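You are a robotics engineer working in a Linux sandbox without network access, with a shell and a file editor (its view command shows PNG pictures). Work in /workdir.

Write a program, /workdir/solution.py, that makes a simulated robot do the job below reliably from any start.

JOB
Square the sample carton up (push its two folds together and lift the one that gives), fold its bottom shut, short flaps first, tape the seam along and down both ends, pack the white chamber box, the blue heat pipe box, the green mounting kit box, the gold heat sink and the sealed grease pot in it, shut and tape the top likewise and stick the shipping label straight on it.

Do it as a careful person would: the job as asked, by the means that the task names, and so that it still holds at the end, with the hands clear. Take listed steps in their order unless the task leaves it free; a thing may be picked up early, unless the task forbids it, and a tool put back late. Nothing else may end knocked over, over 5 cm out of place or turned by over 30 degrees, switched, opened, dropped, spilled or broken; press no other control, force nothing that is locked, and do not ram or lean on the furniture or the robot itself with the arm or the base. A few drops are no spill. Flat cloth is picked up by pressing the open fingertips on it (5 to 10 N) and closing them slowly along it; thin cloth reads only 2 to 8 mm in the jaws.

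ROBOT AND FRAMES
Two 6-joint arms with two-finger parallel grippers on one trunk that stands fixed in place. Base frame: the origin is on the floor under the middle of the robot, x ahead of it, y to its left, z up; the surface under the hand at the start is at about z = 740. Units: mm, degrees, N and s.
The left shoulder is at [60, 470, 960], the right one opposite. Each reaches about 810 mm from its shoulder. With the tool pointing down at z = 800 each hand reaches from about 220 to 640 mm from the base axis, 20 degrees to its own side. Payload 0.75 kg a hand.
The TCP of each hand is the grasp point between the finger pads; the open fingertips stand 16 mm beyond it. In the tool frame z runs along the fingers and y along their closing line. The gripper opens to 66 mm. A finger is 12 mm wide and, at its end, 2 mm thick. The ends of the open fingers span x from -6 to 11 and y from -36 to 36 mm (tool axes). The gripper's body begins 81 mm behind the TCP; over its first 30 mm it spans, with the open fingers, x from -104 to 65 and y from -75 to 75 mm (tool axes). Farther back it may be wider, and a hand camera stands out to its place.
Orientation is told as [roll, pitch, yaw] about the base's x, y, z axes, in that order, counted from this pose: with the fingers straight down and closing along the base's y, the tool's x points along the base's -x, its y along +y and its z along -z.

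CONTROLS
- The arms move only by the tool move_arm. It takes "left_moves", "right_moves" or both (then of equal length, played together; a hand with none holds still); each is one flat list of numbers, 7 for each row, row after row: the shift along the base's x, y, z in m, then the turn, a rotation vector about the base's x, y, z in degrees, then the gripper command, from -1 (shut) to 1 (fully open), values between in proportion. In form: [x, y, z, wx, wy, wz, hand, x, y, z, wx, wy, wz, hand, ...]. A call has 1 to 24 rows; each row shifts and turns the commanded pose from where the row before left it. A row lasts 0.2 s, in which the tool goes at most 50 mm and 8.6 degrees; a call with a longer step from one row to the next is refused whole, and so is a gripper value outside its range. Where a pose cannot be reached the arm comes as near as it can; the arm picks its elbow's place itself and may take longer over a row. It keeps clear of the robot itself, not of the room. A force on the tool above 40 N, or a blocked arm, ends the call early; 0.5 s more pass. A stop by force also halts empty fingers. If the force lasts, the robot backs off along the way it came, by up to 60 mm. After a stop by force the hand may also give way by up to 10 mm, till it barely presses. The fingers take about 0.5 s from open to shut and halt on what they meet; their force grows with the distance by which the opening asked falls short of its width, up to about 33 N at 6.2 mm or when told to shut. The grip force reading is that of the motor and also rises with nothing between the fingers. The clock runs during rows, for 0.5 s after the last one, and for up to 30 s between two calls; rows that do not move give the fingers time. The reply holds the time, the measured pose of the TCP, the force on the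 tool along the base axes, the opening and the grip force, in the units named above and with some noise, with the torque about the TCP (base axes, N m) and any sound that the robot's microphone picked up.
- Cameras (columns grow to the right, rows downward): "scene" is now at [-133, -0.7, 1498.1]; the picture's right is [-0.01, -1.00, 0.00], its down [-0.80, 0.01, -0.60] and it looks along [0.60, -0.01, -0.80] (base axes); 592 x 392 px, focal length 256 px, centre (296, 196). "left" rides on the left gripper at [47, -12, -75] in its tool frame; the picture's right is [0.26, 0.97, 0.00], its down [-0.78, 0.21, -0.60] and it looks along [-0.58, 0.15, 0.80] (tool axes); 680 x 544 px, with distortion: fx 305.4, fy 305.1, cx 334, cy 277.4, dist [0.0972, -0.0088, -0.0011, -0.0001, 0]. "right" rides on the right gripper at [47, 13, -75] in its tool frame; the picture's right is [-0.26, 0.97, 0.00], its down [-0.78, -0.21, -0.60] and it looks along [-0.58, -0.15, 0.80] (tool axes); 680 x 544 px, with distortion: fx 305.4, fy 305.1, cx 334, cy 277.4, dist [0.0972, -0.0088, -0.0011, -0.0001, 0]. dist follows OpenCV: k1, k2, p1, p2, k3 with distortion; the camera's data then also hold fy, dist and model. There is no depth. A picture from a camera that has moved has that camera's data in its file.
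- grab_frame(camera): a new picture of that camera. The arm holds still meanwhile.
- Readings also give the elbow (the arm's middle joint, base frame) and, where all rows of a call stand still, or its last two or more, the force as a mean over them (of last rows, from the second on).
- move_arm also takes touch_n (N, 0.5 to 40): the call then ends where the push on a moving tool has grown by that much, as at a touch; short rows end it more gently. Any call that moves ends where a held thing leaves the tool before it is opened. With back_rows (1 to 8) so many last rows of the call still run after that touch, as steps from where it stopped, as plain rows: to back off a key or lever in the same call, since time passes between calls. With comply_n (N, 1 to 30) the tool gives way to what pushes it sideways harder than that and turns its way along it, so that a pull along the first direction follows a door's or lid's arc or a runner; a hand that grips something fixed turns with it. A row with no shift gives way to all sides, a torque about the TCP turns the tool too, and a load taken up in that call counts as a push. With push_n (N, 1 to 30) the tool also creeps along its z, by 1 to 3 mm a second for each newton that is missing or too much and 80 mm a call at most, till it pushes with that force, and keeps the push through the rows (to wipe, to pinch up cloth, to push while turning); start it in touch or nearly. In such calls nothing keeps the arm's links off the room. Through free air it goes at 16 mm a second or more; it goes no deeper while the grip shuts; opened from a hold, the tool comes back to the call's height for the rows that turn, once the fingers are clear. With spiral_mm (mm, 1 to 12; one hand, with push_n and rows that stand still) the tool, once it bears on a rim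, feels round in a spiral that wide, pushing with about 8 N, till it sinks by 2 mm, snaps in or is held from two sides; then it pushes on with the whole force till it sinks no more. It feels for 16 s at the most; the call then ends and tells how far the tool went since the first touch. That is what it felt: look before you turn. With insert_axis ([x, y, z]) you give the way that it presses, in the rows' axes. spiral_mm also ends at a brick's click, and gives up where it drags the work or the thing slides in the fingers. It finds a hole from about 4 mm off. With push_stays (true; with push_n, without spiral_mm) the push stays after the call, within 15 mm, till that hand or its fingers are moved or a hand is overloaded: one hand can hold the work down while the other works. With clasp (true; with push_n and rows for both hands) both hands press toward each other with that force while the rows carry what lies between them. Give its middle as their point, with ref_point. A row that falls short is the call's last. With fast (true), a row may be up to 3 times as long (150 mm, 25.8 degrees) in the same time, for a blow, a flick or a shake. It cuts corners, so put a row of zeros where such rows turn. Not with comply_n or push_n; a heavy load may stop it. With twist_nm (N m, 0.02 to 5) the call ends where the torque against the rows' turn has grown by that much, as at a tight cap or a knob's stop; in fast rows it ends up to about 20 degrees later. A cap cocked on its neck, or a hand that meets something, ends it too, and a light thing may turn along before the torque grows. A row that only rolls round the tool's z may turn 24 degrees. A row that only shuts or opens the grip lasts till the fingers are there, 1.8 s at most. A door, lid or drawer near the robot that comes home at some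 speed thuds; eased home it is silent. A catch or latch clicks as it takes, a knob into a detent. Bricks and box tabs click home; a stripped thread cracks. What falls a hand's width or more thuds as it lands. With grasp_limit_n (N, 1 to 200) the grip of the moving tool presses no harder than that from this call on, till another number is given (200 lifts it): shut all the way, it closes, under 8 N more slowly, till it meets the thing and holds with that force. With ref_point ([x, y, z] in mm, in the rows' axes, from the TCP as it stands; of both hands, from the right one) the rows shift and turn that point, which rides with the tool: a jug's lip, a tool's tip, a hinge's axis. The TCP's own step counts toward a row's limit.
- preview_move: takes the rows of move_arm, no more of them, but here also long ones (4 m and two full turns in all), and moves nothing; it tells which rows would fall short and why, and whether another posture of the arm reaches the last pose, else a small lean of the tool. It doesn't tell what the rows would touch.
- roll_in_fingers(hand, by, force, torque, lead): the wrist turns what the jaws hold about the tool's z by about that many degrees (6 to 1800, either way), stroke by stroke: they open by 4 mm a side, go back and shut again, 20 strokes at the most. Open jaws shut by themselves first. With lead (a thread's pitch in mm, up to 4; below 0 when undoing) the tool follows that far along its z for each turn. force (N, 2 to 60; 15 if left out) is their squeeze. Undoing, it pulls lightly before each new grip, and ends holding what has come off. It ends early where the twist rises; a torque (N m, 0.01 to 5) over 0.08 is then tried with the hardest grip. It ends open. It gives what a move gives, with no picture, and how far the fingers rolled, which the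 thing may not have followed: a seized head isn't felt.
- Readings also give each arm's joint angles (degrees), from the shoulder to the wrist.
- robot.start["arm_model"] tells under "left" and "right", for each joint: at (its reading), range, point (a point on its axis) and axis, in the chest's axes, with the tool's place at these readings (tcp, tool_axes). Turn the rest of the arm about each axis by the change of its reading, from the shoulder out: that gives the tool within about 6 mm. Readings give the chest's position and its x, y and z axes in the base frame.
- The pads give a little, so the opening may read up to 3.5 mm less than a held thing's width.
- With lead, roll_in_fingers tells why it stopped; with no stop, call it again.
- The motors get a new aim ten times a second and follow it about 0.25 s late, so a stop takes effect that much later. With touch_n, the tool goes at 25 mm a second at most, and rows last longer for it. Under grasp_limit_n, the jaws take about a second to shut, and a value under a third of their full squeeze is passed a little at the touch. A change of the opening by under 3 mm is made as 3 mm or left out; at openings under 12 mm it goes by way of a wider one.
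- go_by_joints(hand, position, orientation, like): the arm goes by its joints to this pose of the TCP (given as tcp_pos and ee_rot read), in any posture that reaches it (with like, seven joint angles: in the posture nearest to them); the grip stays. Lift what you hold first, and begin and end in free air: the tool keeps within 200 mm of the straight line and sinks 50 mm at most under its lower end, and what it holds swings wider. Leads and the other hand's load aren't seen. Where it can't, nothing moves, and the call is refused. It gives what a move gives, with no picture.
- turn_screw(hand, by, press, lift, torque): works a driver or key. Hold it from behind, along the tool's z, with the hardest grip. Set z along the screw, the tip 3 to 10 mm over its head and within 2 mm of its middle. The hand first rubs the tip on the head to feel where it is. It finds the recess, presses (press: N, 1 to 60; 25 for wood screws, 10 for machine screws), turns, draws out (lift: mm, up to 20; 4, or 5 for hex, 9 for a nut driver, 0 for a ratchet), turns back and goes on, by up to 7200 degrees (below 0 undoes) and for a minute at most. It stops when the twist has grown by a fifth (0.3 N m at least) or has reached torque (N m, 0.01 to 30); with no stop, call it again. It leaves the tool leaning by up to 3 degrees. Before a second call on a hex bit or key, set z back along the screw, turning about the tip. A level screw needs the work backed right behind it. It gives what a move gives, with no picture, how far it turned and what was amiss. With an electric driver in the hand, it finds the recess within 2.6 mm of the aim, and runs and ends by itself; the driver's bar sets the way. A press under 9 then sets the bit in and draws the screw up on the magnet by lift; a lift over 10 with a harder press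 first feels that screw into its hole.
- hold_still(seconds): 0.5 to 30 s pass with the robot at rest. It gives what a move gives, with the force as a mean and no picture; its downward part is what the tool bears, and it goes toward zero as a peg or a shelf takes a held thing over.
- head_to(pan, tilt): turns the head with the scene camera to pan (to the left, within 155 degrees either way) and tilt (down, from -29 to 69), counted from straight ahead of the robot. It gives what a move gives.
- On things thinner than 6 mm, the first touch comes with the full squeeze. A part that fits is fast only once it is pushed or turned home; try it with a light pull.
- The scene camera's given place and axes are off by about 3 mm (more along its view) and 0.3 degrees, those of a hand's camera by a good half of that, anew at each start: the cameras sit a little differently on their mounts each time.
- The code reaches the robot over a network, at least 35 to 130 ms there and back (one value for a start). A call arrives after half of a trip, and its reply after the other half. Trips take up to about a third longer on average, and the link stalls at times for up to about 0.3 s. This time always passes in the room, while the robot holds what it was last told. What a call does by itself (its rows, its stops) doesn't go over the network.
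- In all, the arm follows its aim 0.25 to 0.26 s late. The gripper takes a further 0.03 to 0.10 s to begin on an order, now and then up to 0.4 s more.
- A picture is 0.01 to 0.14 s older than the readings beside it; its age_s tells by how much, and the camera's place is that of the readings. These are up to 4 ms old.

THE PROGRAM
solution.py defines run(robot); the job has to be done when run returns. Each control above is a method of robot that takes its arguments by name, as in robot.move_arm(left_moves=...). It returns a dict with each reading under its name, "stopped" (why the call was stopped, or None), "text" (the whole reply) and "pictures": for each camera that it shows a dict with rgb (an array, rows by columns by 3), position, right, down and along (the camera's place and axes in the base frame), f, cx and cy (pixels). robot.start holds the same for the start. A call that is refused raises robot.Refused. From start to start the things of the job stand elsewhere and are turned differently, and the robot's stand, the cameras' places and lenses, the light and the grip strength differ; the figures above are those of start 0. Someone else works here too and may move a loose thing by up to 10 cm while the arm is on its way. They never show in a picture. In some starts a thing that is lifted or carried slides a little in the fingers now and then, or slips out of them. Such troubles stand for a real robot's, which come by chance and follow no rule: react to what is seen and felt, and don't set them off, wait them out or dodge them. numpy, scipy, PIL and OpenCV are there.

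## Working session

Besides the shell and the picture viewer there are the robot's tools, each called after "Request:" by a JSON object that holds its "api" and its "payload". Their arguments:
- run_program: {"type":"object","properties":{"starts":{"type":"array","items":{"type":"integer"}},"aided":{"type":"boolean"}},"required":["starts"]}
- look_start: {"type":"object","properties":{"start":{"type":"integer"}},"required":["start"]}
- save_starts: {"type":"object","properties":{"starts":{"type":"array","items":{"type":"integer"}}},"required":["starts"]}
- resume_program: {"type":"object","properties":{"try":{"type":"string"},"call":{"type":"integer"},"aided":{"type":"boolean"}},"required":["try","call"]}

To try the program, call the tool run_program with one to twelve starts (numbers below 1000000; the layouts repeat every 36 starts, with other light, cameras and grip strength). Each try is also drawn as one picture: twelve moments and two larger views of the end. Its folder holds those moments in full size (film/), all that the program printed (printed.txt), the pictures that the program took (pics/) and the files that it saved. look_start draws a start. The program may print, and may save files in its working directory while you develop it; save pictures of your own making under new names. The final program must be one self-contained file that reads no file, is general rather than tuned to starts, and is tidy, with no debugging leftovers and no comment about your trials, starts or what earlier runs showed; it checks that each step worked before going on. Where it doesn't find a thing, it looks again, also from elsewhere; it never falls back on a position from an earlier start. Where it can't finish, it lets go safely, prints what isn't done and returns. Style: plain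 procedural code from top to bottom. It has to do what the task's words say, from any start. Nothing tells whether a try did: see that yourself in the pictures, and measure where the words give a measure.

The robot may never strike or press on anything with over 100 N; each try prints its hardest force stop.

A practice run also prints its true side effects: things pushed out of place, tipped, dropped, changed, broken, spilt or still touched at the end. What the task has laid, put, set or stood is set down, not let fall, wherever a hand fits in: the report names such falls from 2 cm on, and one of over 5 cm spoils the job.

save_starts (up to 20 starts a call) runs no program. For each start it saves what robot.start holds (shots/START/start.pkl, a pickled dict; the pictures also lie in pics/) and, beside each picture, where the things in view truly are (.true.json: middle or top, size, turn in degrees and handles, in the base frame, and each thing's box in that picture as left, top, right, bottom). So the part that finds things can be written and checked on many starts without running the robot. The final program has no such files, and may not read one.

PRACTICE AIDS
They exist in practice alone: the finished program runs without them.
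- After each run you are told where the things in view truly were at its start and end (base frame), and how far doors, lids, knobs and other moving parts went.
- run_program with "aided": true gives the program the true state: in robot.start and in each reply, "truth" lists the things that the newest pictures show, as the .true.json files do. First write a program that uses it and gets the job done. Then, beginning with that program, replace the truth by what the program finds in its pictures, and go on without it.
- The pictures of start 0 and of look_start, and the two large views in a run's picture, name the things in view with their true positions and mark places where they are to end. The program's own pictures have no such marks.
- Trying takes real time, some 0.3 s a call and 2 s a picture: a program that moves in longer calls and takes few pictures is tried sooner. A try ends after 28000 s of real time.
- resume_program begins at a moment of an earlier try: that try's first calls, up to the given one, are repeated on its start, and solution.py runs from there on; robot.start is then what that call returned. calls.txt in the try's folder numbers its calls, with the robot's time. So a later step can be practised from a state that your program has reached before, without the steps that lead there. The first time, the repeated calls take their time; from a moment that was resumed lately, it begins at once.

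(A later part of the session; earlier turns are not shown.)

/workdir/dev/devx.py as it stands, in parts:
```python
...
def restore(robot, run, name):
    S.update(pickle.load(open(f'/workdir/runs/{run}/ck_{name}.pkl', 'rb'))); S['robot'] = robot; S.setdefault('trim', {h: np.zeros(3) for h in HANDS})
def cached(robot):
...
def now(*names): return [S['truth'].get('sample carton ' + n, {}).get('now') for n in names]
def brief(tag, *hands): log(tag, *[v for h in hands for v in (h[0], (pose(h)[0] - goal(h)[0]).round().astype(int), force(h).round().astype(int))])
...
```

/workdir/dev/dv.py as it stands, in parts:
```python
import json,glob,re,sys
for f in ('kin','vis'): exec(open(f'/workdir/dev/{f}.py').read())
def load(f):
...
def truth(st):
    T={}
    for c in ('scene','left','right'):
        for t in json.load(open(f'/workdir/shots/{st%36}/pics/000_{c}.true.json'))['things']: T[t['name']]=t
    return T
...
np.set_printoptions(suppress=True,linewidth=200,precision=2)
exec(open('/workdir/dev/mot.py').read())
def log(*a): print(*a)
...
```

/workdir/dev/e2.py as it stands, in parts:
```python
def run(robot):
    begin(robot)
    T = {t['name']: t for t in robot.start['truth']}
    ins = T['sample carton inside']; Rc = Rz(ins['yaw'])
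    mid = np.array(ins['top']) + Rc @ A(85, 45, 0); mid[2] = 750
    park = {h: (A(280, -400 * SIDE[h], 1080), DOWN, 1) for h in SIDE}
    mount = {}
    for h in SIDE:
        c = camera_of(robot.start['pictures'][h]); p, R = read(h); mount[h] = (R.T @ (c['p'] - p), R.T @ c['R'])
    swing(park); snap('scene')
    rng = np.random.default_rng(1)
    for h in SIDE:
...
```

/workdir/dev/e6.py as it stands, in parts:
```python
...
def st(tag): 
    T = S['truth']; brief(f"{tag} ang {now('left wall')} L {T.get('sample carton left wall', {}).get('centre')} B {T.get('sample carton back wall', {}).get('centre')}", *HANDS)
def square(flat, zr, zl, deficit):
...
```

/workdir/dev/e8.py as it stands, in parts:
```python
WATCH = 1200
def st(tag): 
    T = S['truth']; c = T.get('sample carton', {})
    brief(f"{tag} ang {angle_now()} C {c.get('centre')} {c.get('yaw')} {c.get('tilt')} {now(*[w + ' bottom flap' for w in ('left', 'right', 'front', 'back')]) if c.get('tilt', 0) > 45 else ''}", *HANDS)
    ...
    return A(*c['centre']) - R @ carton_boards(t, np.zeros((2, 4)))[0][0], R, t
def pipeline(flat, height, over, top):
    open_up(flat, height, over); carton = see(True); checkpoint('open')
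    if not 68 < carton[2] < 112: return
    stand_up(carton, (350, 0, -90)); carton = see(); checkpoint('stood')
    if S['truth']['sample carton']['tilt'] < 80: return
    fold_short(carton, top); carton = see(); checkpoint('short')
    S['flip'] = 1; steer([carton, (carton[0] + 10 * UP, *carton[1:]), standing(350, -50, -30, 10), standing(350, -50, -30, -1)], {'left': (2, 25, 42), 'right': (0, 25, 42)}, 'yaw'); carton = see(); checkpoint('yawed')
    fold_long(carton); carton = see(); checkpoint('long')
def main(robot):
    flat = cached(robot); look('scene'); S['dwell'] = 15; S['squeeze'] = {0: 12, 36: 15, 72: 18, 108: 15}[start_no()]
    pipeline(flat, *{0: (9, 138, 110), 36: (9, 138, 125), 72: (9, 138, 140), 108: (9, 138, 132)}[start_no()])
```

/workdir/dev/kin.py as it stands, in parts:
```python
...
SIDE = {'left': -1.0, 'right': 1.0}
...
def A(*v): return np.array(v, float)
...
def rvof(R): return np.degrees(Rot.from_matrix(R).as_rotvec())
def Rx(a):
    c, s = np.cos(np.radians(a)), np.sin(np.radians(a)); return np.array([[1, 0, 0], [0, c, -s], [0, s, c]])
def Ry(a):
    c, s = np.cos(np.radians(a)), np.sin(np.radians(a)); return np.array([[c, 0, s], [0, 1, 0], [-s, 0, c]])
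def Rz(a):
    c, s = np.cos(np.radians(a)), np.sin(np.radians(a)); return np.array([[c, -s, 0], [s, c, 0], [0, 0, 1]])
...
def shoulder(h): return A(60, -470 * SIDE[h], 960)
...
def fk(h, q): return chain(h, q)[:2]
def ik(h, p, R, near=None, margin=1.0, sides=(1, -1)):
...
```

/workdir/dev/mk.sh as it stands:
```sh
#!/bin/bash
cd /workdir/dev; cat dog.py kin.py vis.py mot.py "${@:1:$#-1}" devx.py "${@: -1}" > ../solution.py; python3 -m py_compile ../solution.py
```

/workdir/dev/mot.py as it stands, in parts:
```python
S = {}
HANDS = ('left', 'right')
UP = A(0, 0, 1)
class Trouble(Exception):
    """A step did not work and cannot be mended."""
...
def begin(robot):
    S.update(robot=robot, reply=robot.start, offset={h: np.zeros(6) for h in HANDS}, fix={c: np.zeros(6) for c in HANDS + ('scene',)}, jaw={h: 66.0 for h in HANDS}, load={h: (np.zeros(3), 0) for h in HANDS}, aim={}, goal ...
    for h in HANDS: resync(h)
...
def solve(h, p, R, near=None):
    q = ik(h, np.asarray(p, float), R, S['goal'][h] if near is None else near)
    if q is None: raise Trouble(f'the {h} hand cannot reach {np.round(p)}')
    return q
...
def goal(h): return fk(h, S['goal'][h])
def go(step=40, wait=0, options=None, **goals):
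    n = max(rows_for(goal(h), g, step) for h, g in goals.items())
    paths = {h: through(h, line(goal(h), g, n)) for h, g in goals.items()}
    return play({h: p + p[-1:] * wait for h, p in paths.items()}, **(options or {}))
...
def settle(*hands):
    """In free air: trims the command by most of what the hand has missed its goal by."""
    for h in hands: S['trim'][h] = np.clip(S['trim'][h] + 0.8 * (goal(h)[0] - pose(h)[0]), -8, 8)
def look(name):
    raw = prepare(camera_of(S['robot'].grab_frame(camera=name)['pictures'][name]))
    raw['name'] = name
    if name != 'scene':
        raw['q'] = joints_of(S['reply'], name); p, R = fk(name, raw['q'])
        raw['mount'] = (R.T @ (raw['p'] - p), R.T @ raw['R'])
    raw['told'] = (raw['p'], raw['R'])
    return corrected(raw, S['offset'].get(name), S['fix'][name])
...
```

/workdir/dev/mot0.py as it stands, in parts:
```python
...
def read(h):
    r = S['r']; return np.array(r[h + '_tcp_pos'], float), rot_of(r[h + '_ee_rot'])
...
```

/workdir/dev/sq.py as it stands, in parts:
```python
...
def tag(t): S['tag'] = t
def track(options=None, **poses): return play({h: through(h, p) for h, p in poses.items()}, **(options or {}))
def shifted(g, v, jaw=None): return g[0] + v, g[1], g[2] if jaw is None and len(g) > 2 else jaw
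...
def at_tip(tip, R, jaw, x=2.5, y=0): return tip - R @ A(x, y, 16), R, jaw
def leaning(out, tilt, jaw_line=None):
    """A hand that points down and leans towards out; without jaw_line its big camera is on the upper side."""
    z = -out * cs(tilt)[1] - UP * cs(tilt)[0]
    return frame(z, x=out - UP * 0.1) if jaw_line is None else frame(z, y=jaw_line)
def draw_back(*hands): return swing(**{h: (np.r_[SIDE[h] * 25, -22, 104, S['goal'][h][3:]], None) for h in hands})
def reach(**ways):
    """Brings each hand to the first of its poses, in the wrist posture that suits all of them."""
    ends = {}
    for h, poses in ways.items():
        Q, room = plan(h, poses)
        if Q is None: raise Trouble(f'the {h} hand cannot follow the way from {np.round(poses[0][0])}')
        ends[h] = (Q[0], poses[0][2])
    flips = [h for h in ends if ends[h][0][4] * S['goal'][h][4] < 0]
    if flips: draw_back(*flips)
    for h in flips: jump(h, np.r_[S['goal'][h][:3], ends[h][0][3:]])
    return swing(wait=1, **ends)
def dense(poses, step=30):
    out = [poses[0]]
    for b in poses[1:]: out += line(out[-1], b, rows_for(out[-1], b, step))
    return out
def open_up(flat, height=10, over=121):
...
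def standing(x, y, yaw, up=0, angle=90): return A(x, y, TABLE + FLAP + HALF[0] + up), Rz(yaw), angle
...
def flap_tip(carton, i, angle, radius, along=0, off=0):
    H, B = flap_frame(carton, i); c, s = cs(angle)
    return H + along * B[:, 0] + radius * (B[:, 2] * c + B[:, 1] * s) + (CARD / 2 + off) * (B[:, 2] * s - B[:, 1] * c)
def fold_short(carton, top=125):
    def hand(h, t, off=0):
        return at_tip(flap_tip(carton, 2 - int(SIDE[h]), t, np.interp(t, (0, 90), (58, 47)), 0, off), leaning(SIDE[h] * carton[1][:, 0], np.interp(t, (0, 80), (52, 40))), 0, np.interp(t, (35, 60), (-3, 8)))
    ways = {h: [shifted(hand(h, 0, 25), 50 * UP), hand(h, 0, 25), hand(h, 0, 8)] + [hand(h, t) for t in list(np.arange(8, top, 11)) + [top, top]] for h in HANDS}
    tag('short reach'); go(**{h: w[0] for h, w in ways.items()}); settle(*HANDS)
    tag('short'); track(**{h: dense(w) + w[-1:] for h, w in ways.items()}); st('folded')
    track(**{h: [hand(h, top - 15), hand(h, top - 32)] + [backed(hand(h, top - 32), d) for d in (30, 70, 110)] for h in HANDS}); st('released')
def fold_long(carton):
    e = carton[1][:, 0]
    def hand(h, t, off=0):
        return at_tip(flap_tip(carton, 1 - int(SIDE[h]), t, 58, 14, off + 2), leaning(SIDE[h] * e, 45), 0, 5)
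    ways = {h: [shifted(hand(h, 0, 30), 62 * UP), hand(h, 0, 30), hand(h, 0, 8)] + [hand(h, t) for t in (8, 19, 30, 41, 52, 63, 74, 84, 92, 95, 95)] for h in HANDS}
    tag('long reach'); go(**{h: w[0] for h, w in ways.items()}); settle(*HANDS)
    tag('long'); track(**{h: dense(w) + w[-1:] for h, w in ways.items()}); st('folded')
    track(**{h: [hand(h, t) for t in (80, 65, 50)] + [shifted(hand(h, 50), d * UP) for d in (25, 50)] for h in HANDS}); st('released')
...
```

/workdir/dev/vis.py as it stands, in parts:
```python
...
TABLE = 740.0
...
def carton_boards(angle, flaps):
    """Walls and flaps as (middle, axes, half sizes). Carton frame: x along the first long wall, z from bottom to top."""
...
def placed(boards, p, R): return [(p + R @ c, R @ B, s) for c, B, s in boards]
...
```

View /workdir/runs/013_start108/film.png

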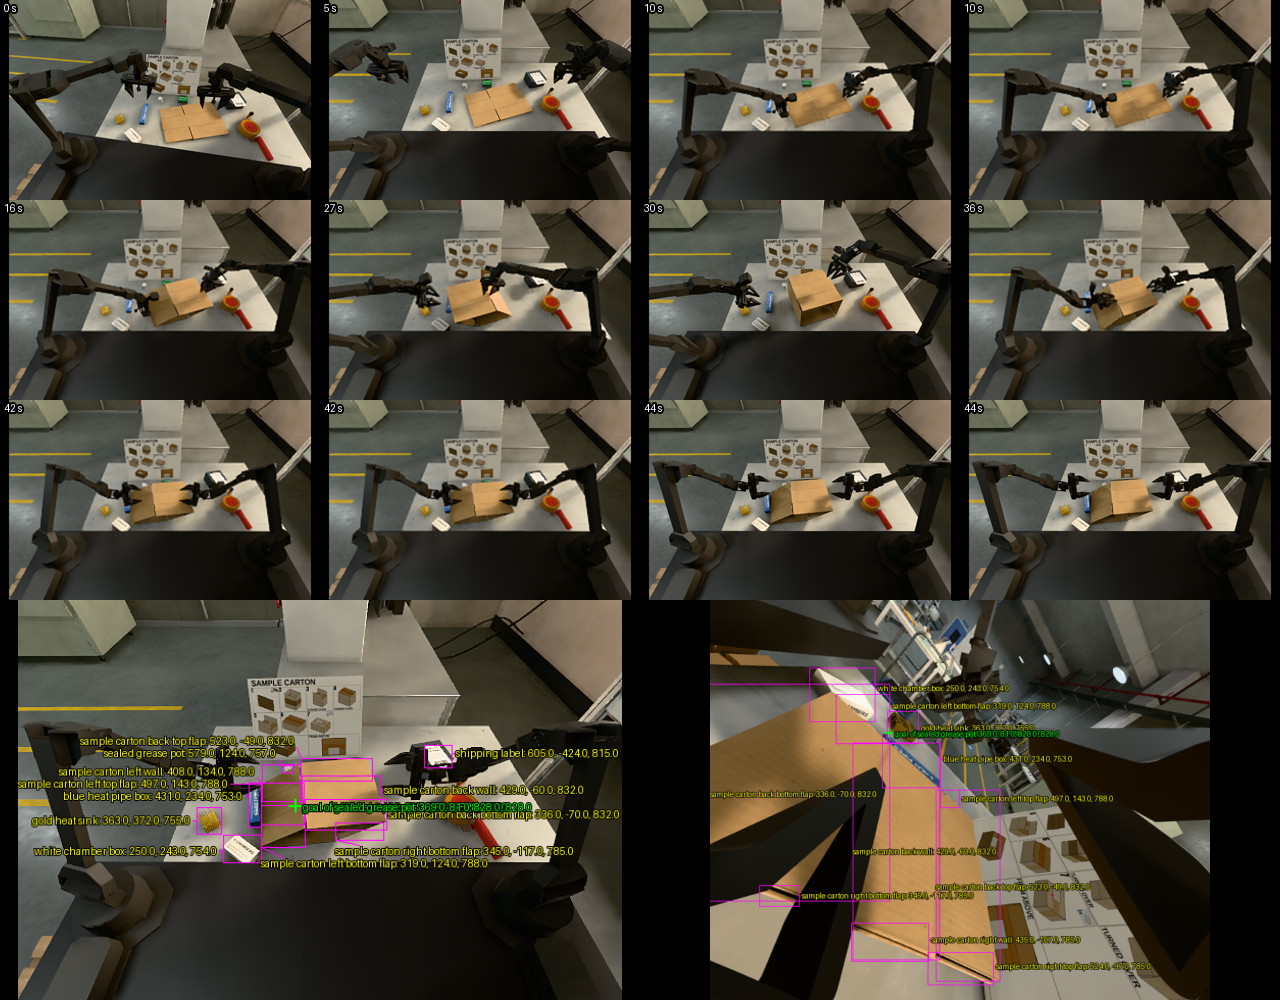

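```bash
cd /workdir/dev; cat > nav.py <<'E'
HAND_BALLS = np.array([(x, y, -96, 19) for x in (-11, 11) for y in (-62, -31, 0, 31, 62)] + [(-86, 0, -113, 27), (-60, 0, -112, 22), (-35, 0, -112, 20), (47, -10, -90, 21), (47, 10, -90, 21), (0, 0, -130, 37), (0, 0, -165, 37), (0, 0, -200, 37)], float)
FINGER_BALLS = np.array([(2.5, 2, 10, 6.5), (2.5, 4, -2, 8), (2.5, 6, -16, 10), (2.5, 8, -34, 13), (2.5, 12, -57, 18)], float)
def block(low, high): return (A(*low) + A(*high)) / 2, np.eye(3), (A(*high) - A(*low)) / 2
ROOM = {'table': [block((-400, -900, 600), (1400, 900, TABLE))], 'robot': [block((-420, -640, 700), (177, 640, 833)), block((-300, -60, 800), (-110, 60, 1600))]}
def turned(axis, degrees):
    c, s = np.cos(np.radians(degrees)), np.sin(np.radians(degrees)); M = np.zeros((len(c), 3, 3)); i, j = (axis + 1) % 3, (axis + 2) % 3
    M[:, axis, axis] = 1; M[:, i, i] = M[:, j, j] = c; M[:, j, i] = s; M[:, i, j] = -s
    return M
def balls(h, Q, jaw=None, fingers=True):
    """Balls that cover the arm and what it holds, for each row of joint angles: their middles and radii."""
    Q = np.atleast_2d(Q); jaw = S['jaw'][h] if jaw is None else jaw
    R2 = turned(2, Q[:, 0]) @ turned(1, Q[:, 1]); R3 = R2 @ turned(1, Q[:, 2]); R6 = R3 @ turned(2, Q[:, 3]) @ turned(1, Q[:, 4]) @ turned(2, Q[:, 5])
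    elbow = shoulder(h) + R2 @ A(59.55, 0, 300); wrist = elbow + 300 * R3[:, :, 2]; finger = FINGER_BALLS + A(0, jaw / 2, 0, 0)
    own = np.vstack([HAND_BALLS] + [finger, finger * A(1, -1, 1, 1), S['held'][h]] * fingers)
    hand = wrist[:, None] + (own[:, :3] + A(0, 0, 199.7)) @ R6.transpose(0, 2, 1)
    arm = np.stack([elbow + (wrist - elbow) * t for t in np.linspace(0, 0.86, 7)] + [shoulder(h) + (elbow - shoulder(h)) * t for t in (0.4, 0.6, 0.8)], 1)
    return np.concatenate([hand, arm], 1), np.r_[own[:, 3], [34] * 10]
def box_gap(P, boxes):
    C, B, H = (np.array(v) for v in zip(*boxes))
    d = np.abs((P.reshape(1, -1, 3) - C[:, None]) @ B) - H[:, None]
    return (np.linalg.norm(np.maximum(d, 0), axis=-1) + np.minimum(d.max(-1), 0)).min(0).reshape(P.shape[:-1])
def arms_gap(one, other):
    (P, r), (U, s) = one, other
    return (np.linalg.norm(P[:, :, None] - U[:, None], axis=-1) - r[:, None] - s).min((1, 2))
def obstacles(*but): return [b for name, boxes in {**ROOM, **S['things']}.items() if name not in but for b in boxes]
def clearance(h, Q, boxes, jaw=None, fingers=True):
    P, r = balls(h, Q, jaw, fingers)
    return (box_gap(P, boxes) - r).min(1)
def other(h): return HANDS[h == 'left']
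def joint_rows(h, corners):
    """Joint angles, a row apart, on straight lines between the corners."""
    out = []
    for a, b in zip(corners, corners[1:]):
        P = balls(h, np.linspace(a, b, 7), fingers=False)[0]; R = [fk(h, q) for q in np.linspace(a, b, 7)]
        n = max([np.abs(b - a).max() / 12] + [6 * max(np.linalg.norm(u[0] - v[0]) / 45, np.linalg.norm(rvof(u[1] @ v[1].T)) / 7.8) for u, v in zip(R, R[1:])])
        out += list(np.linspace(a, b, int(n) + 2)[1:])
    return out
def route(h, end, beside, jaw):
    """Corners of a short way by the joints that keeps clear of all things and of the other arm at the given angles."""
    start = S['goal'][h]; boxes = obstacles(); rival = balls(other(h), beside); dice = np.random.default_rng(1); weight = A(1, 1.2, 0.8, 0.4, 0.5, 0.3)
    def gaps(Q):
        mine = balls(h, Q, jaw)
        return np.minimum((box_gap(mine[0], boxes) - mine[1]).min(1), arms_gap(mine, rival) - 10)
    near = np.minimum(gaps([start, end]) - 2, 25)
    def free(a, b):
        Q = np.linspace(a, b, int(np.abs((b - a) * weight).sum() / 2.5) + 3)
        wanted = np.minimum(*(np.minimum(25, g + 0.8 * np.abs((Q - q) * weight).sum(1)) for g, q in zip(near, (start, end))))
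        return np.all(gaps(Q) >= wanted)
    if free(start, end): return [start, end]
    trees = [[[start]], [[end]]]
    for tries in range(400):
        side = tries % 2; tree = trees[side]; spread = min(1, 0.25 + tries / 80); root = tree[dice.integers(len(tree)) if tries > 60 else 0]
        via = root[-1] + (trees[1 - side][0][0] - root[-1]) * dice.uniform(0, 0.7) + spread * (A(SIDE[h] * -8, -22, 0, 0, 0, 0) + dice.normal(size=6) * A(16, 14, 20, 18, 18, 18))
        via = np.clip(via, (-120, -70, 30, -170, 22, -170), (120, 65, 150, 170, 118, 170))
        if not free(root[-1], via): continue
        tree.append(root + [via])
        for mate in sorted(trees[1 - side], key=lambda w: np.abs((w[-1] - via) * weight).sum() + 30 * len(w))[:3]:
            if free(via, mate[-1]):
                way = tree[-1] + mate[::-1]
                return way[::-1] if side else way
    raise Trouble(f'the {h} hand finds no free way')
def travel(wait=1, **goals):
    """Brings the hands through free air to their goals: (position, rotation, jaw) or (joint angles, jaw)."""
    ends = {h: g[0] if len(g[0]) == 6 else solve(h, g[0], g[1]) for h, g in goals.items()}
    def rows(h, beside):
        jaw = goals[h][-1]; S['trim'][h] = np.zeros(3)
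        return [(q, jaw) for q in joint_rows(h, route(h, ends[h], beside, max(S['jaw'][h], jaw or 0))) + [ends[h]] * wait]
    if len(goals) == 2:
        paths = {h: rows(h, PARKED[other(h)]) for h in goals}; n = max(len(p) for p in paths.values())
        gap = arms_gap(*(balls(h, [p[min(i, len(p) - 1)][0] for i in range(n)]) for h, p in paths.items()))
        if gap.min() >= min(30, gap[0] - 2, gap[-1] - 2): return play(paths)
    order = sorted(goals, key=lambda h: -arms_gap(balls(h, ends[h]), balls(other(h), S['goal'][other(h)]))[0])
    return all([play({h: rows(h, S['goal'][other(h)])}) for h in order])
PARKED = {h: A(SIDE[h] * 20, -25, 115, 0, 75, SIDE[h] * 20) for h in HANDS}
def park(*hands): return travel(**{h: (PARKED[h], None if S['load'][h][1] else 66) for h in hands})
E
python3 - <<'E'
s=open('/workdir/dev/mot.py').read()
s=s.replace("aim={}, goal={}, way={}, trim={})","aim={}, goal={}, way={}, trim={}, things={}, held={h: np.zeros((0, 4)) for h in HANDS})")
s=s.replace("q = ik(h, np.asarray(p, float), R, S['goal'][h] if near is None else near)","q = ik(h, np.asarray(p, float), R, sides=[1])")
open('/workdir/dev/mot.py','w').write(s)
s=open('/workdir/dev/devx.py').read()
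s=s.replace("S.setdefault('trim', {h: np.zeros(3) for h in HANDS})","S.setdefault('things', {}); S.setdefault('held', {h: np.zeros((0, 4)) for h in HANDS})")
open('/workdir/dev/devx.py','w').write(s)
s=open('/workdir/dev/sq.py').read()
a=s.index('def draw_back'); b=s.index('def dense')
s=s[:a]+'''def reach(**ways):
    """Brings each hand to the first of its poses, if it can follow all of them."""
    for h, poses in ways.items():
        for p in poses: solve(h, *p[:2])
    return travel(**{h: w[0] for h, w in ways.items()})
'''+s[b:]
s=s.replace("tag('short reach'); go(**{h: w[0] for h, w in ways.items()})","tag('short reach'); reach(**ways)").replace("tag('long reach'); go(**{h: w[0] for h, w in ways.items()})","tag('long reach'); reach(**ways)")
open('/workdir/dev/sq.py','w').write(s)
E
sed -i 's/cat dog.py kin.py vis.py mot.py/cat dog.py kin.py vis.py mot.py nav.py/' mk.sh
cat > dry.py <<'E'
"""dry run: exec solution pieces with a kinematic stand-in; reports joint trouble and collisions"""
import sys,os,json
exec(open('/workdir/dev/dv.py').read()); exec(open('/workdir/dev/nav.py').read())
def lib(*fs):
    for f in fs: exec(open(f'/workdir/dev/{f}.py').read(),globals())
def things_of(T):
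    B={}
    for n,t in T.items():
        if 'size' in t and 'carton' not in n:
            if 'label' in n: B['feeder']=[(A(*t['centre'])+Rz(t['yaw'])@A(0,14,-38),Rz(t['yaw']),A(60,72,38))]
            else: B[n.split()[0]]=[(A(*t['centre']),Rz(t['yaw']),A(*t['size'])/2)]
    B['leaflet']=[(A(760,0,873),Ry(20),A(12,300,150))]
    return B
def layout(st):
    T=truth(st); l=T['sample carton left wall']; yaw=T['sample carton inside']['yaw']
    return np.r_[A(*l['centre'][:2])+120*(Rz(yaw)@A(1,0,0))[:2],yaw],things_of(T)
TRACE=[]
def play(paths,**o):
    n=max(len(p) for p in paths.values())
    for i in range(n):
        for h,p in paths.items():
            q,j=p[min(i,len(p)-1)]; S['goal'][h]=q
            if j is not None: S['jaw'][h]=j
        TRACE.append((S.get('tag'),dict(S['goal']),dict(S['jaw']),dict(S['things']),dict(S['held'])))
    return True
def pose(h): return goal(h)
def dry_begin(things={}):
    TRACE.clear(); S.update(offset={h:np.zeros(6) for h in HANDS},jaw={h:66 for h in HANDS},goal=dict(PARKED),trim={h:np.zeros(3) for h in HANDS},load={h:(0,0) for h in HANDS},tag='',things=dict(things),held={h:np.zeros((0,4)) for h in HANDS})
def report(but=(),fingers=False):
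    tags=[]
    for x in TRACE:
        if x[0] not in tags: tags.append(x[0])
    for t in tags:
        idx=[i for i,x in enumerate(TRACE) if x[0]==t]; o=f'{t:10s} n{len(idx)}'; S['held']=TRACE[idx[-1]][4]; Qs={}
        for h in HANDS:
            Q=Qs[h]=np.array([TRACE[i][1][h] for i in ([idx[0]-1] if idx[0] else [])+idx]); B={**ROOM,**TRACE[idx[-1]][3]}
            m=sorted((clearance(h,Q,b,TRACE[idx[-1]][2][h],fingers).min(),n) for n,b in B.items() if n not in but)
            o+=f" | {h[0]} {Q[-1].round().astype(int).tolist()} q5>{Q[:,4].min():.0f} q3>{Q[:,2].min():.0f} dq{np.abs(np.diff(Q,axis=0)).max() if len(Q)>1 else 0:.0f} {m[0][1]} {m[0][0]:.0f} {m[1][1]} {m[1][0]:.0f}".replace(', ',' ')
        print(o,f"gap {arms_gap(*(balls(h,Qs[h],TRACE[idx[-1]][2][h]) for h in HANDS)).min():.0f}")
def width(h): return 0
def st(t): pass
def checkpoint(n): pass
E
python3 - <<'E'
s=open('/workdir/dev/devx.py').read()
s+='''def true_things():
    for n, t in S['truth'].items():
        if 'size' in t and 'carton' not in n:
            if 'label' in n: S['things']['feeder'] = [(A(*t['centre']) + Rz(t['yaw']) @ A(0, 14, -38), Rz(t['yaw']), A(60, 72, 38))]
            elif 'tape' not in n or 'gun' in n: S['things'][n.split()[0]] = [(A(*t['centre']), Rz(t['yaw']), A(*t['size']) / 2)]
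    S['things']['leaflet'] = [(A(760, 0, 873), Ry(20), A(12, 300, 150))]
def st(tag):
    T = S['truth']; c = T.get('sample carton', {})
    brief(f"{tag} ang {angle_now()} C {c.get('centre')} {c.get('yaw')} {c.get('tilt')} {now(*[w + S.get('end', ' bottom') + ' flap' for w in ('left', 'right', 'front', 'back')]) if c.get('tilt', 0) > 45 else ''}", *HANDS)
def angle_now():
    l, b, r = now('left wall', 'back wall', 'right wall'); return l if l is not None else r if r is not None else 180 - b if b is not None else 90
def see(lying=False):
    look('scene'); c = S['truth']['sample carton']; t = angle_now(); R = Rz(c['yaw']) @ Rx(90 * lying); st('see'); true_things()
    f = [[a or 0 for a in now(*[w + e + ' flap' for w in ('front', 'right', 'back', 'left')])] for e in (' top', ' bottom')]
    p = A(*c['centre']) - R @ carton_boards(t, np.zeros((2, 4)))[0][0]; S['things']['carton'] = placed(carton_boards(t, f), p, R)
    return p, R, t
'''
open('/workdir/dev/devx.py','w').write(s)
s=open('/workdir/dev/e8.py').read()
s='WATCH = 1200\n'+s[s.index('def pipeline'):s.index('def main')]
s=s.replace("def pipeline(flat, height, over, top):\n    open_up(flat, height, over); carton = see(True); checkpoint('open')\n","def pipeline(top):\n    carton = see(True)\n")
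s+='''def main(robot):
    restore(robot, '013_start108', 'open'); S['squeeze'] = 15; pipeline(132)
'''
open('/workdir/dev/e8.py','w').write(s)
E
cat > t.py <<'E'
exec(open('/workdir/dev/dry.py').read()); lib('sq','e8')
flat,B=layout(0); dry_begin(B); t=90; S['truth']={'sample carton':{'tilt':90}}
seq=iter([((A(414,-71,829),Rz(-71)@Rx(90),t),0),(standing(350,0,-90),0),(standing(350,0,-90),90),(standing(350,-50,-30),90),(standing(350,-50,-30),90)])
def see(l=False):
    c,f=next(seq); S['things']['carton']=placed(carton_boards(90,[[0]*4,[0,f,0,f]]),*c[:2]); return c
t0=time.time()
try: open_up(flat,9,138); pipeline(125)
except Trouble as x: print(x)
print(time.time()-t0); report()
E
python3 t.py
```

```text
0.17026996612548828
over       n15 | l [-50 32 105 -15 27 34] q5>27 q3>104 dq5 blue 64 robot 79 | r [9 37 95 30 56 -28] q5>56 q3>94 dq5 feeder 13 table 80 gap 324
down       n13 | l [-51 36 101 -14 27 33] q5>25 q3>101 dq1 blue 50 table 66 | r [13 38 96 32 52 -26] q5>52 q3>95 dq1 feeder 3 table 60 gap 274
lift       n19 | l [-46 34 120 -129 23 151] q5>13 q3>101 dq17 blue 19 table 34 | r [25 26 92 45 64 -14] q5>52 q3>92 dq2 feeder 10 table 69 gap 218
bend       n29 | l [-30 -15 139 -57 33 84] q5>22 q3>120 dq19 blue 19 table 34 | r [24 20 84 41 75 -4] q5>59 q3>75 dq5 feeder 169 table 173 gap 218
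stand reach n17 | l [-39 36 127 -143 70 144] q5>33 q3>127 dq10 blue 48 table 64 | r [7 52 83 76 96 -111] q5>75 q3>78 dq9 feeder 27 table 64 gap 269
stand grip n7 | l [-42 38 120 -145 66 142] q5>66 q3>120 dq1 blue 48 table 64 | r [11 51 85 79 93 -112] q5>93 q3>83 dq1 feeder 27 table 64 gap 220
stand      n27 | l [-14 29 120 -99 88 33] q5>61 q3>113 dq8 blue 26 table 52 | r [14 29 120 99 88 -33] q5>84 q3>85 dq5 carton -22 feeder 30 gap 220
short reach n19 | l [-28 -3 112 -57 57 90] q5>57 q3>111 dq4 blue 106 gold 106 | r [28 -3 112 57 57 -90] q5>57 q3>112 dq4 carton 110 feeder 114 gap 296
short      n23 | l [-34 0 106 -40 56 74] q5>39 q3>104 dq6 carton -9 robot 167 | r [34 0 106 40 56 -74] q5>39 q3>104 dq6 carton -9 robot 167 gap 113
yaw reach  n7 | l [-39 25 65 -35 65 59] q5>56 q3>65 dq7 carton 58 robot 192 | r [56 2 98 31 47 -49] q5>47 q3>97 dq6 carton 58 robot 212 gap 112
yaw grip   n8 | l [-40 27 72 -38 57 64] q5>57 q3>65 dq2 carton 5 robot 188 | r [57 6 104 36 39 -55] q5>39 q3>98 dq2 carton 5 robot 199 gap 126
yaw        n19 | l [-62 12 87 28 48 -45] q5>33 q3>70 dq15 carton 5 robot 188 | r [35 22 71 39 104 -111] q5>39 q3>71 dq10 carton 5 robot 193 gap 104
long reach n2 | l [-58 8 91 29 44 -43] q5>44 q3>87 dq5 carton 51 robot 206 | r [32 16 79 40 105 -114] q5>104 q3>71 dq8 carton 51 robot 195 gap 126
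long       n22 | l [-67 16 85 36 46 -55] q5>34 q3>85 dq4 carton -17 robot 139 | r [36 32 60 42 105 -109] q5>95 q3>60 dq6 carton -17 robot 172 gap 44
```

```bash
cd /workdir/dev; ./mk.sh sq.py e8.py
```

```text
(no output)
```

Request:
{"api": "resume_program", "payload": {"try": "013_start108", "call": 17, "aided": true}}

```text
start 108: the program ran to its end; ended at 71 s after 23 calls; force stops 2, the hardest at 50 N; side effects: sample carton back bottom is still touched; sample carton front bottom is still touched; picture: runs/014_start108/film.png
truly, at the start (base frame, mm): sample carton middle [404.0, -34.0, 742.0], turned -72.0 degrees; white chamber box middle [250.0, 243.0, 754.0], turned -126.0 degrees; sample carton inside top [362.0, -47.0, 828.0], turned -72.0 degrees; blue heat pipe box middle [433.0, 216.0, 753.0], turned -177.0 degrees; green mounting kit box middle [607.0, -48.0, 755.0], turned -88.0 degrees; gold heat sink middle [363.0, 372.0, 755.0], turned -146.0 degrees; sealed grease pot middle [579.0, 124.0, 757.0], turned -157.0 degrees; shipping label middle [605.0, -424.0, 815.0], turned -77.0 degrees; sample carton back bottom flap middle [367.0, -224.0, 752.0], turned to 0.0 degrees (shut 90.0, open 0.0); sample carton front bottom flap middle [315.0, -62.0, 742.0], turned to 0.0 degrees (shut 90.0, open 0.0); sample carton left bottom flap middle [308.0, -28.0, 749.0], turned to 0.0 degrees (shut 90.0, open 0.0); sample carton back wall middle [456.0, -195.0, 752.0], turned to 178.0 degrees (shut 90.0, open 0.0); sample carton left wall middle [394.0, 0.0, 749.0], turned to 2.0 degrees (shut 90.0, open 0.0); sample carton back top flap middle [546.0, -167.0, 752.0], turned to 0.0 degrees (shut 90.0, open 0.0);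 sample carton front top flap middle [494.0, -5.0, 742.0], turned to 0.0 degrees (shut 90.0, open 0.0); sample carton left top flap middle [479.0, 27.0, 749.0], turned to 0.0 degrees (shut 90.0, open 0.0)
truly, at the end (base frame, mm): sample carton middle [368.0, -139.0, 876.0], turned -9.0 degrees; white chamber box middle [250.0, 243.0, 754.0], turned -126.0 degrees; sample carton inside top [382.0, -53.0, 921.0], turned -9.0 degrees; blue heat pipe box middle [433.0, 216.0, 753.0], turned -177.0 degrees; gold heat sink middle [363.0, 372.0, 755.0], turned -146.0 degrees; sealed grease pot middle [579.0, 124.0, 757.0], turned -157.0 degrees; shipping label middle [605.0, -424.0, 815.0], turned -77.0 degrees; sample carton front bottom flap middle [369.0, -134.0, 970.0], turned to 6.0 degrees (shut 90.0, open 0.0); sample carton back bottom flap middle [395.0, 28.0, 970.0], turned to 6.1 degrees (shut 90.0, open 0.0); sample carton back wall middle [396.0, 33.0, 876.0], turned to 90.1 degrees (shut 90.0, open 0.0); sample carton right bottom flap middle [463.0, -66.0, 939.0], turned to 68.0 degrees (shut 90.0, open 0.0); sample carton left bottom flap middle [301.0, -40.0, 940.0], turned to 67.4 degrees (shut 90.0, open 0.0); sample carton right wall middle [502.0, -72.0, 876.0], turned to 89.9 degrees (shut 90.0, open 0.0); sample carton left wall middle [262.0, -34.0, 876.0], turned to 89.9 degrees (shut 90.0, open 0.0); sample carton front top flap middle [368.0, -140.0, 783.0], turned to -1.3 degrees (shut 90.0, open 0.0); sample carton right top flap middle [502.0, -72.0, 786.0], turned to -0.0 degrees (shut 90.0, open 0.0)
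truly, parts that move: sample carton back bottom flap turns from 90 (shut) to 0 (open) degrees: 0 at the start, -0.7 to 6.1 on the way, 6.1 at the end; sample carton front bottom flap turns from 90 (shut) to 0 (open) degrees: 0 at the start, -0.7 to 6 on the way, 6 at the end; sample carton left bottom flap turns from 90 (shut) to 0 (open) degrees: 0 at the start, 0 to 128.2 on the way, 67.4 at the end; sample carton back wall turns from 90 (shut) to 0 (open) degrees: 178 at the start, 45 to 178 on the way, 90.1 at the end; sample carton left wall turns from 90 (shut) to 0 (open) degrees: 2 at the start, 2 to 135 on the way, 89.9 at the end; sample carton back top flap turns from 90 (shut) to 0 (open) degrees: 0 at the start, -0.4 to 0.7 on the way, 0.7 at the end; sample carton front top flap turns from 90 (shut) to 0 (open) degrees: 0 at the start, -1.3 to 1 on the way, -1.3 at the end; sample carton left top flap turns from 90 (shut) to 0 (open) degrees: 0 at the start, 0 to 0 on the way, -0 at the end
```

```bash
cd /workdir/runs/014_start108; cut -c1-220 log.txt
```

```text
[18] see ang 86.5 C [414 -71 742] -71 0  l [0 2 -1] [5 -3 -2] r [1 -1 0] [1 2 -5]
[21] clasped ang 85.8 C [421 -75 742] -72 0  l [5 8 -1] [-14 28 10] r [9 -20 0] [15 -19 -7]
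[22] lifted ang 88.8 C [400 -78 795] -73 11  l [3 6 -5] [3 8 -8] r [11 -20 -1] [15 -16 -8]
[23] led ang 86.8 C [282 2 878] -89 90 [-0 -0 None 0] l [8 13 -4] [-8 22 5] r [12 -15 -2] [-5 -24 5]
[24] free ang 87.3 C [277 2 876] -89 90 [-0 -0 0.2 0] l [0 0 0] [8 -2 -7] r [0 -2 -3] [7 2 -6]
[25] see ang 87.3 C [277 2 876] -89 90 [-0 -0 0.2 0] l [0 0 0] [8 -2 -7] r [0 -2 -3] [7 2 -6]
[25] CHECKPOINT stood 014_start108 25
[27] folded ang 87.7 C [277 0 876] -89 90 [128.2 128.7 -0.7 -0.7] l [0 -3 2] [2 -5 7] r [-1 2 3] [0 3 9]
[28] released ang 87.7 C [277 0 876] -89 90 [67.2 68.1 -0.7 -0.7] l [1 0 -2] [-1 0 -5] r [1 0 -2] [1 0 -5]
[29] see ang 87.7 C [277 0 876] -89 90 [67.2 68.1 -0.7 -0.7] l [1 0 -2] [-1 0 -5] r [1 0 -2] [1 0 -5]
[29] CHECKPOINT short 014_start108 29
[32] gripped 2.5 2.5 ang 88.1 C [280 0 876] -89 90 [67.2 68.1 1.4 1.1] l [1 0 -1] [0 2 5] r [-3 0 -1] [-2 -3 4]
[33] led 2.5 2.3 ang 91.4 C [312 -127 877] -30 90 [67.1 68 0.7 0.4] l [0 0 1] [0 -2 6] r [0 -2 0] [0 0 5]
[35] free ang 91.2 C [312 -127 876] -30 90 [67.1 67.9 0.8 0.4] l [-2 -1 2] [-1 1 -6] r [1 -1 2] [0 2 -5]
[36] see ang 91.2 C [312 -127 876] -30 90 [67.1 67.9 0.8 0.4] l [-2 -1 2] [-1 1 -6] r [1 -1 2] [0 2 -5]
[36] CHECKPOINT yawed 014_start108 36
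[38] STOP stopped in row 9 (left hand): the force on the tool passed its limit at 40 N (the readings are from after the stop); the commanded pose is now the measured one
[38] folded ang 89.7 C [349 -137 876] -13 90 [67.3 68.1 5.5 5.5] l [0 0 0] [4 -5 2] r [0 0 0] [9 2 3]
[39] STOP stopped in row 3 (right hand): the force on the tool passed its limit at 50 N (the readings are from after the stop); the commanded pose is now the measured one
[39] released ang 89.9 C [368 -139 876] -9 90 [67.4 68 6 6.1] l [0 0 -1] [2 -1 1] r [0 0 0] [10 1 3]
[40] see ang 89.9 C [368 -139 876] -9 90 [67.4 68 6 6.1] l [0 0 -1] [2 -1 1] r [0 0 0] [10 1 3]
[40] CHECKPOINT long 014_start108 40
```

View /workdir/runs/014_start108/film.png

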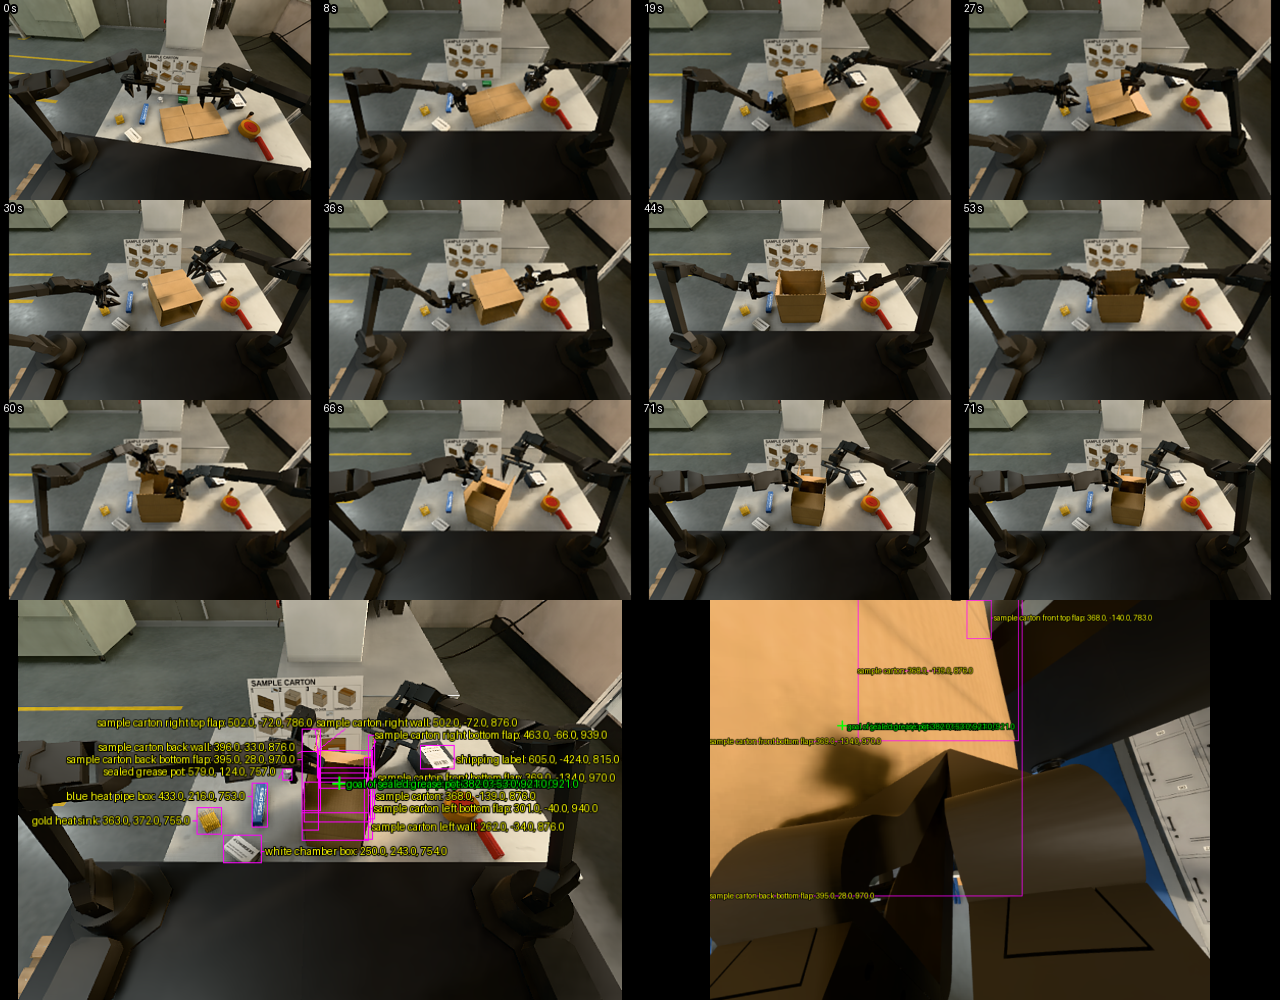

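```bash
cd /workdir/dev
cat > e9.py <<'E'
WATCH = 900
def main(robot):
    restore(robot, '014_start108', 'stood'); carton = see()
    def hand(h, t, off=0):
        return at_tip(flap_tip(carton, 2 - int(SIDE[h]), t, np.interp(t, (0, 90, 120, 160), (58, 47, 47, 55)), 0, off), leaning(SIDE[h] * carton[1][:, 0], np.interp(t, (0, 80, 125, 160), (52, 40, 36, 8))), 0, np.interp(t, (35, 60), (-3, 8)))
    ways = {h: [shifted(hand(h, 0, 25), 50 * UP), hand(h, 0, 25), hand(h, 0, 8)] + [hand(h, t) for t in np.arange(8, 60, 11)] for h in HANDS}
    reach(**ways); settle(*HANDS); track(**{h: dense(w) for h, w in ways.items()})
    for a, b, dwell in ((131, 112, 1), (131, 112, 2), (131, 112, 4), (131, 112, 8), (131, 112, 20), (131, 143, 0.5), (131, 143, 3), (131, 155, 3)):
        track(left=[hand('left', t) for t in np.linspace(52, a, 9)[1:]], right=[hand('right', t) for t in np.linspace(52, b, 9)[1:]])
        S['reply'] = S['robot'].hold_still(seconds=dwell); st(f'held {dwell}')
        track(left=[hand('left', t) for t in np.linspace(a, 40, 8)[1:]], right=[hand('right', t) for t in np.linspace(b, 40, 8)[1:]]); st('rest')
    S['reply'] = S['robot'].hold_still(seconds=5); st('later')
E
./mk.sh sq.py e9.py
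```

```text
(no output)
```

Request:
{"api": "resume_program", "payload": {"try": "014_start108", "call": 25, "aided": true}}

```text
start 108: the program ran to its end; ended at 139 s after 28 calls; force stops 0; side effects: none; picture: runs/015_start108/film.png
truly, at the start (base frame, mm): sample carton middle [404.0, -34.0, 742.0], turned -72.0 degrees; white chamber box middle [250.0, 243.0, 754.0], turned -126.0 degrees; sample carton inside top [362.0, -47.0, 828.0], turned -72.0 degrees; blue heat pipe box middle [433.0, 216.0, 753.0], turned -177.0 degrees; green mounting kit box middle [607.0, -48.0, 755.0], turned -88.0 degrees; gold heat sink middle [363.0, 372.0, 755.0], turned -146.0 degrees; sealed grease pot middle [579.0, 124.0, 757.0], turned -157.0 degrees; shipping label middle [605.0, -424.0, 815.0], turned -77.0 degrees; sample carton back bottom flap middle [367.0, -224.0, 752.0], turned to 0.0 degrees (shut 90.0, open 0.0); sample carton front bottom flap middle [315.0, -62.0, 742.0], turned to 0.0 degrees (shut 90.0, open 0.0); sample carton left bottom flap middle [308.0, -28.0, 749.0], turned to 0.0 degrees (shut 90.0, open 0.0); sample carton back wall middle [456.0, -195.0, 752.0], turned to 178.0 degrees (shut 90.0, open 0.0); sample carton left wall middle [394.0, 0.0, 749.0], turned to 2.0 degrees (shut 90.0, open 0.0); sample carton back top flap middle [546.0, -167.0, 752.0], turned to 0.0 degrees (shut 90.0, open 0.0); sample carton front top flap middle [494.0, -5.0, 742.0], turned to 0.0 degrees (shut 90.0, open 0.0); sample carton left top flap middle [479.0, 27.0, 749.0], turned to 0.0 degrees (shut 90.0, open 0.0)
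truly, at the end (base frame, mm): sample carton middle [277.0, 1.0, 876.0], turned -89.0 degrees; white chamber box middle [250.0, 243.0, 754.0], turned -126.0 degrees; sample carton inside top [364.0, 3.0, 921.0], turned -89.0 degrees; blue heat pipe box middle [433.0, 216.0, 753.0], turned -177.0 degrees; green mounting kit box middle [607.0, -48.0, 755.0], turned -88.0 degrees; gold heat sink middle [363.0, 372.0, 755.0], turned -146.0 degrees; sealed grease pot middle [579.0, 124.0, 757.0], turned -157.0 degrees; shipping label middle [605.0, -424.0, 815.0], turned -77.0 degrees; sample carton left bottom flap middle [361.0, 80.0, 933.0], turned to 76.5 degrees (shut 90.0, open 0.0); sample carton right bottom flap middle [367.0, -79.0, 921.0], turned to 92.8 degrees (shut 90.0, open 0.0); sample carton right wall middle [366.0, -122.0, 876.0], turned to 87.8 degrees (shut 90.0, open 0.0); sample carton left wall middle [361.0, 122.0, 876.0], turned to 87.8 degrees (shut 90.0, open 0.0); sample carton front bottom flap middle [276.0, 1.0, 970.0], turned to -1.3 degrees (shut 90.0, open 0.0); sample carton back bottom flap middle [451.0, -2.0, 970.0], turned to -0.7 degrees (shut 90.0, open 0.0); sample carton back wall middle [450.0, -2.0, 876.0], turned to 92.2 degrees (shut 90.0, open 0.0); sample carton right top flap middle [366.0, -122.0, 787.0], turned to -0.0 degrees (shut 90.0, open 0.0)
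truly, parts that move: sample carton back bottom flap turns from 90 (shut) to 0 (open) degrees: 0 at the start, -0.7 to 0 on the way, -0.7 at the end; sample carton front bottom flap turns from 90 (shut) to 0 (open) degrees: 0 at the start, -1.5 to 0.2 on the way, -1.3 at the end; sample carton left bottom flap turns from 90 (shut) to 0 (open) degrees: 0 at the start, 0 to 127 on the way, 76.5 at the end; sample carton back wall turns from 90 (shut) to 0 (open) degrees: 178 at the start, 91.2 to 178 on the way, 92.2 at the end; sample carton left wall turns from 90 (shut) to 0 (open) degrees: 2 at the start, 2 to 88.8 on the way, 87.8 at the end; sample carton back top flap turns from 90 (shut) to 0 (open) degrees: 0 at the start, 0 to 0 on the way, 0 at the end; sample carton front top flap turns from 90 (shut) to 0 (open) degrees: 0 at the start, 0 to 0 on the way, 0 at the end; sample carton left top flap turns from 90 (shut) to 0 (open) degrees: 0 at the start, 0 to 0 on the way, -0 at the end
```

```bash
cd /workdir/runs/015_start108; cut -c1-220 log.txt
```

```text
[26] see ang 87.3 C [277 2 876] -89 90 [-0 -0 None 0] l [0 0 0] [8 -2 -7] r [0 -2 -3] [7 2 -6]
[30] held 1 ang 87.8 C [276 0 876] -89 90 [126.7 113.1 -1.5 -0.7] l [1 -3 3] [-6 4 2] r [-2 1 0] [0 0 6]
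[31] rest ang 87.7 C [276 0 876] -89 90 [69.7 61.4 -1.5 -0.7] l [0 -1 0] [8 -7 -2] r [0 -1 -2] [9 7 -3]
[33] held 2 ang 87.7 C [276 1 876] -89 90 [127 113.4 -1.5 -0.7] l [0 -3 3] [-6 4 3] r [-2 1 0] [2 0 6]
[34] rest ang 87.7 C [276 1 876] -89 90 [74.6 65.8 -1.5 -0.7] l [1 -1 0] [8 -8 -1] r [-1 -1 -2] [8 7 -3]
[36] held 4 ang 87.7 C [277 2 876] -89 90 [126 114.4 -1.4 -0.7] l [0 -3 3] [-5 4 2] r [-2 0 0] [0 1 6]
[37] rest ang 87.7 C [277 2 876] -89 90 [75.8 68.1 -1.4 -0.7] l [0 -1 0] [9 -8 -1] r [-1 -1 -2] [7 7 -2]
[39] held 8 ang 87.8 C [277 2 876] -89 90 [126.1 114.9 -1.4 -0.7] l [0 -4 2] [-4 3 2] r [-2 0 0] [0 1 6]
[40] rest ang 87.7 C [277 2 876] -89 90 [76.4 68.7 -1.4 -0.7] l [0 -1 1] [8 -8 -1] r [-1 -1 -2] [8 6 -2]
[42] held 20 ang 87.8 C [277 2 876] -89 90 [125.8 117.7 -1.4 -0.7] l [-1 -5 2] [-1 0 3] r [-3 0 -3] [-2 0 4]
[43] rest ang 87.7 C [277 2 876] -89 90 [76.5 70.8 -1.4 -0.7] l [-1 -1 0] [9 -8 -1] r [-1 -1 -2] [8 7 -2]
[45] held 0.5 ang 87.8 C [277 3 876] -89 90 [126.8 141.8 -1.4 None] l [-1 -2 2] [-6 6 1] r [-2 3 2] [-6 -4 1]
[46] rest ang 87.8 C [277 3 876] -89 90 [76.5 80 -1.4 -0.7] l [0 -2 1] [9 -8 -1] r [-1 -2 -2] [8 7 -3]
[48] held 3 ang 87.8 C [277 2 876] -89 90 [126.2 141.9 -1.4 None] l [-1 -3 2] [-6 4 1] r [-2 2 3] [-5 -3 1]
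[49] rest ang 87.8 C [277 2 876] -89 90 [76.5 85 -1.4 -0.7] l [-1 -2 1] [8 -8 -2] r [-1 -1 -3] [7 7 -2]
[51] held 3 ang 87.8 C [277 2 876] -89 90 [126.3 155 -1.4 None] l [-2 -3 2] [-6 4 2] r [-1 2 1] [-6 -4 2]
[52] rest ang 87.8 C [277 1 876] -89 90 [76.5 92.8 -1.3 -0.7] l [-2 -2 1] [8 -7 0] r [-1 -1 -2] [8 6 -2]
[53] later ang 87.8 C [277 1 876] -89 90 [76.5 92.8 -1.3 -0.7] l [-3 -1 1] [6 -5 -1] r [-2 -2 -2] [6 4 -2]
```

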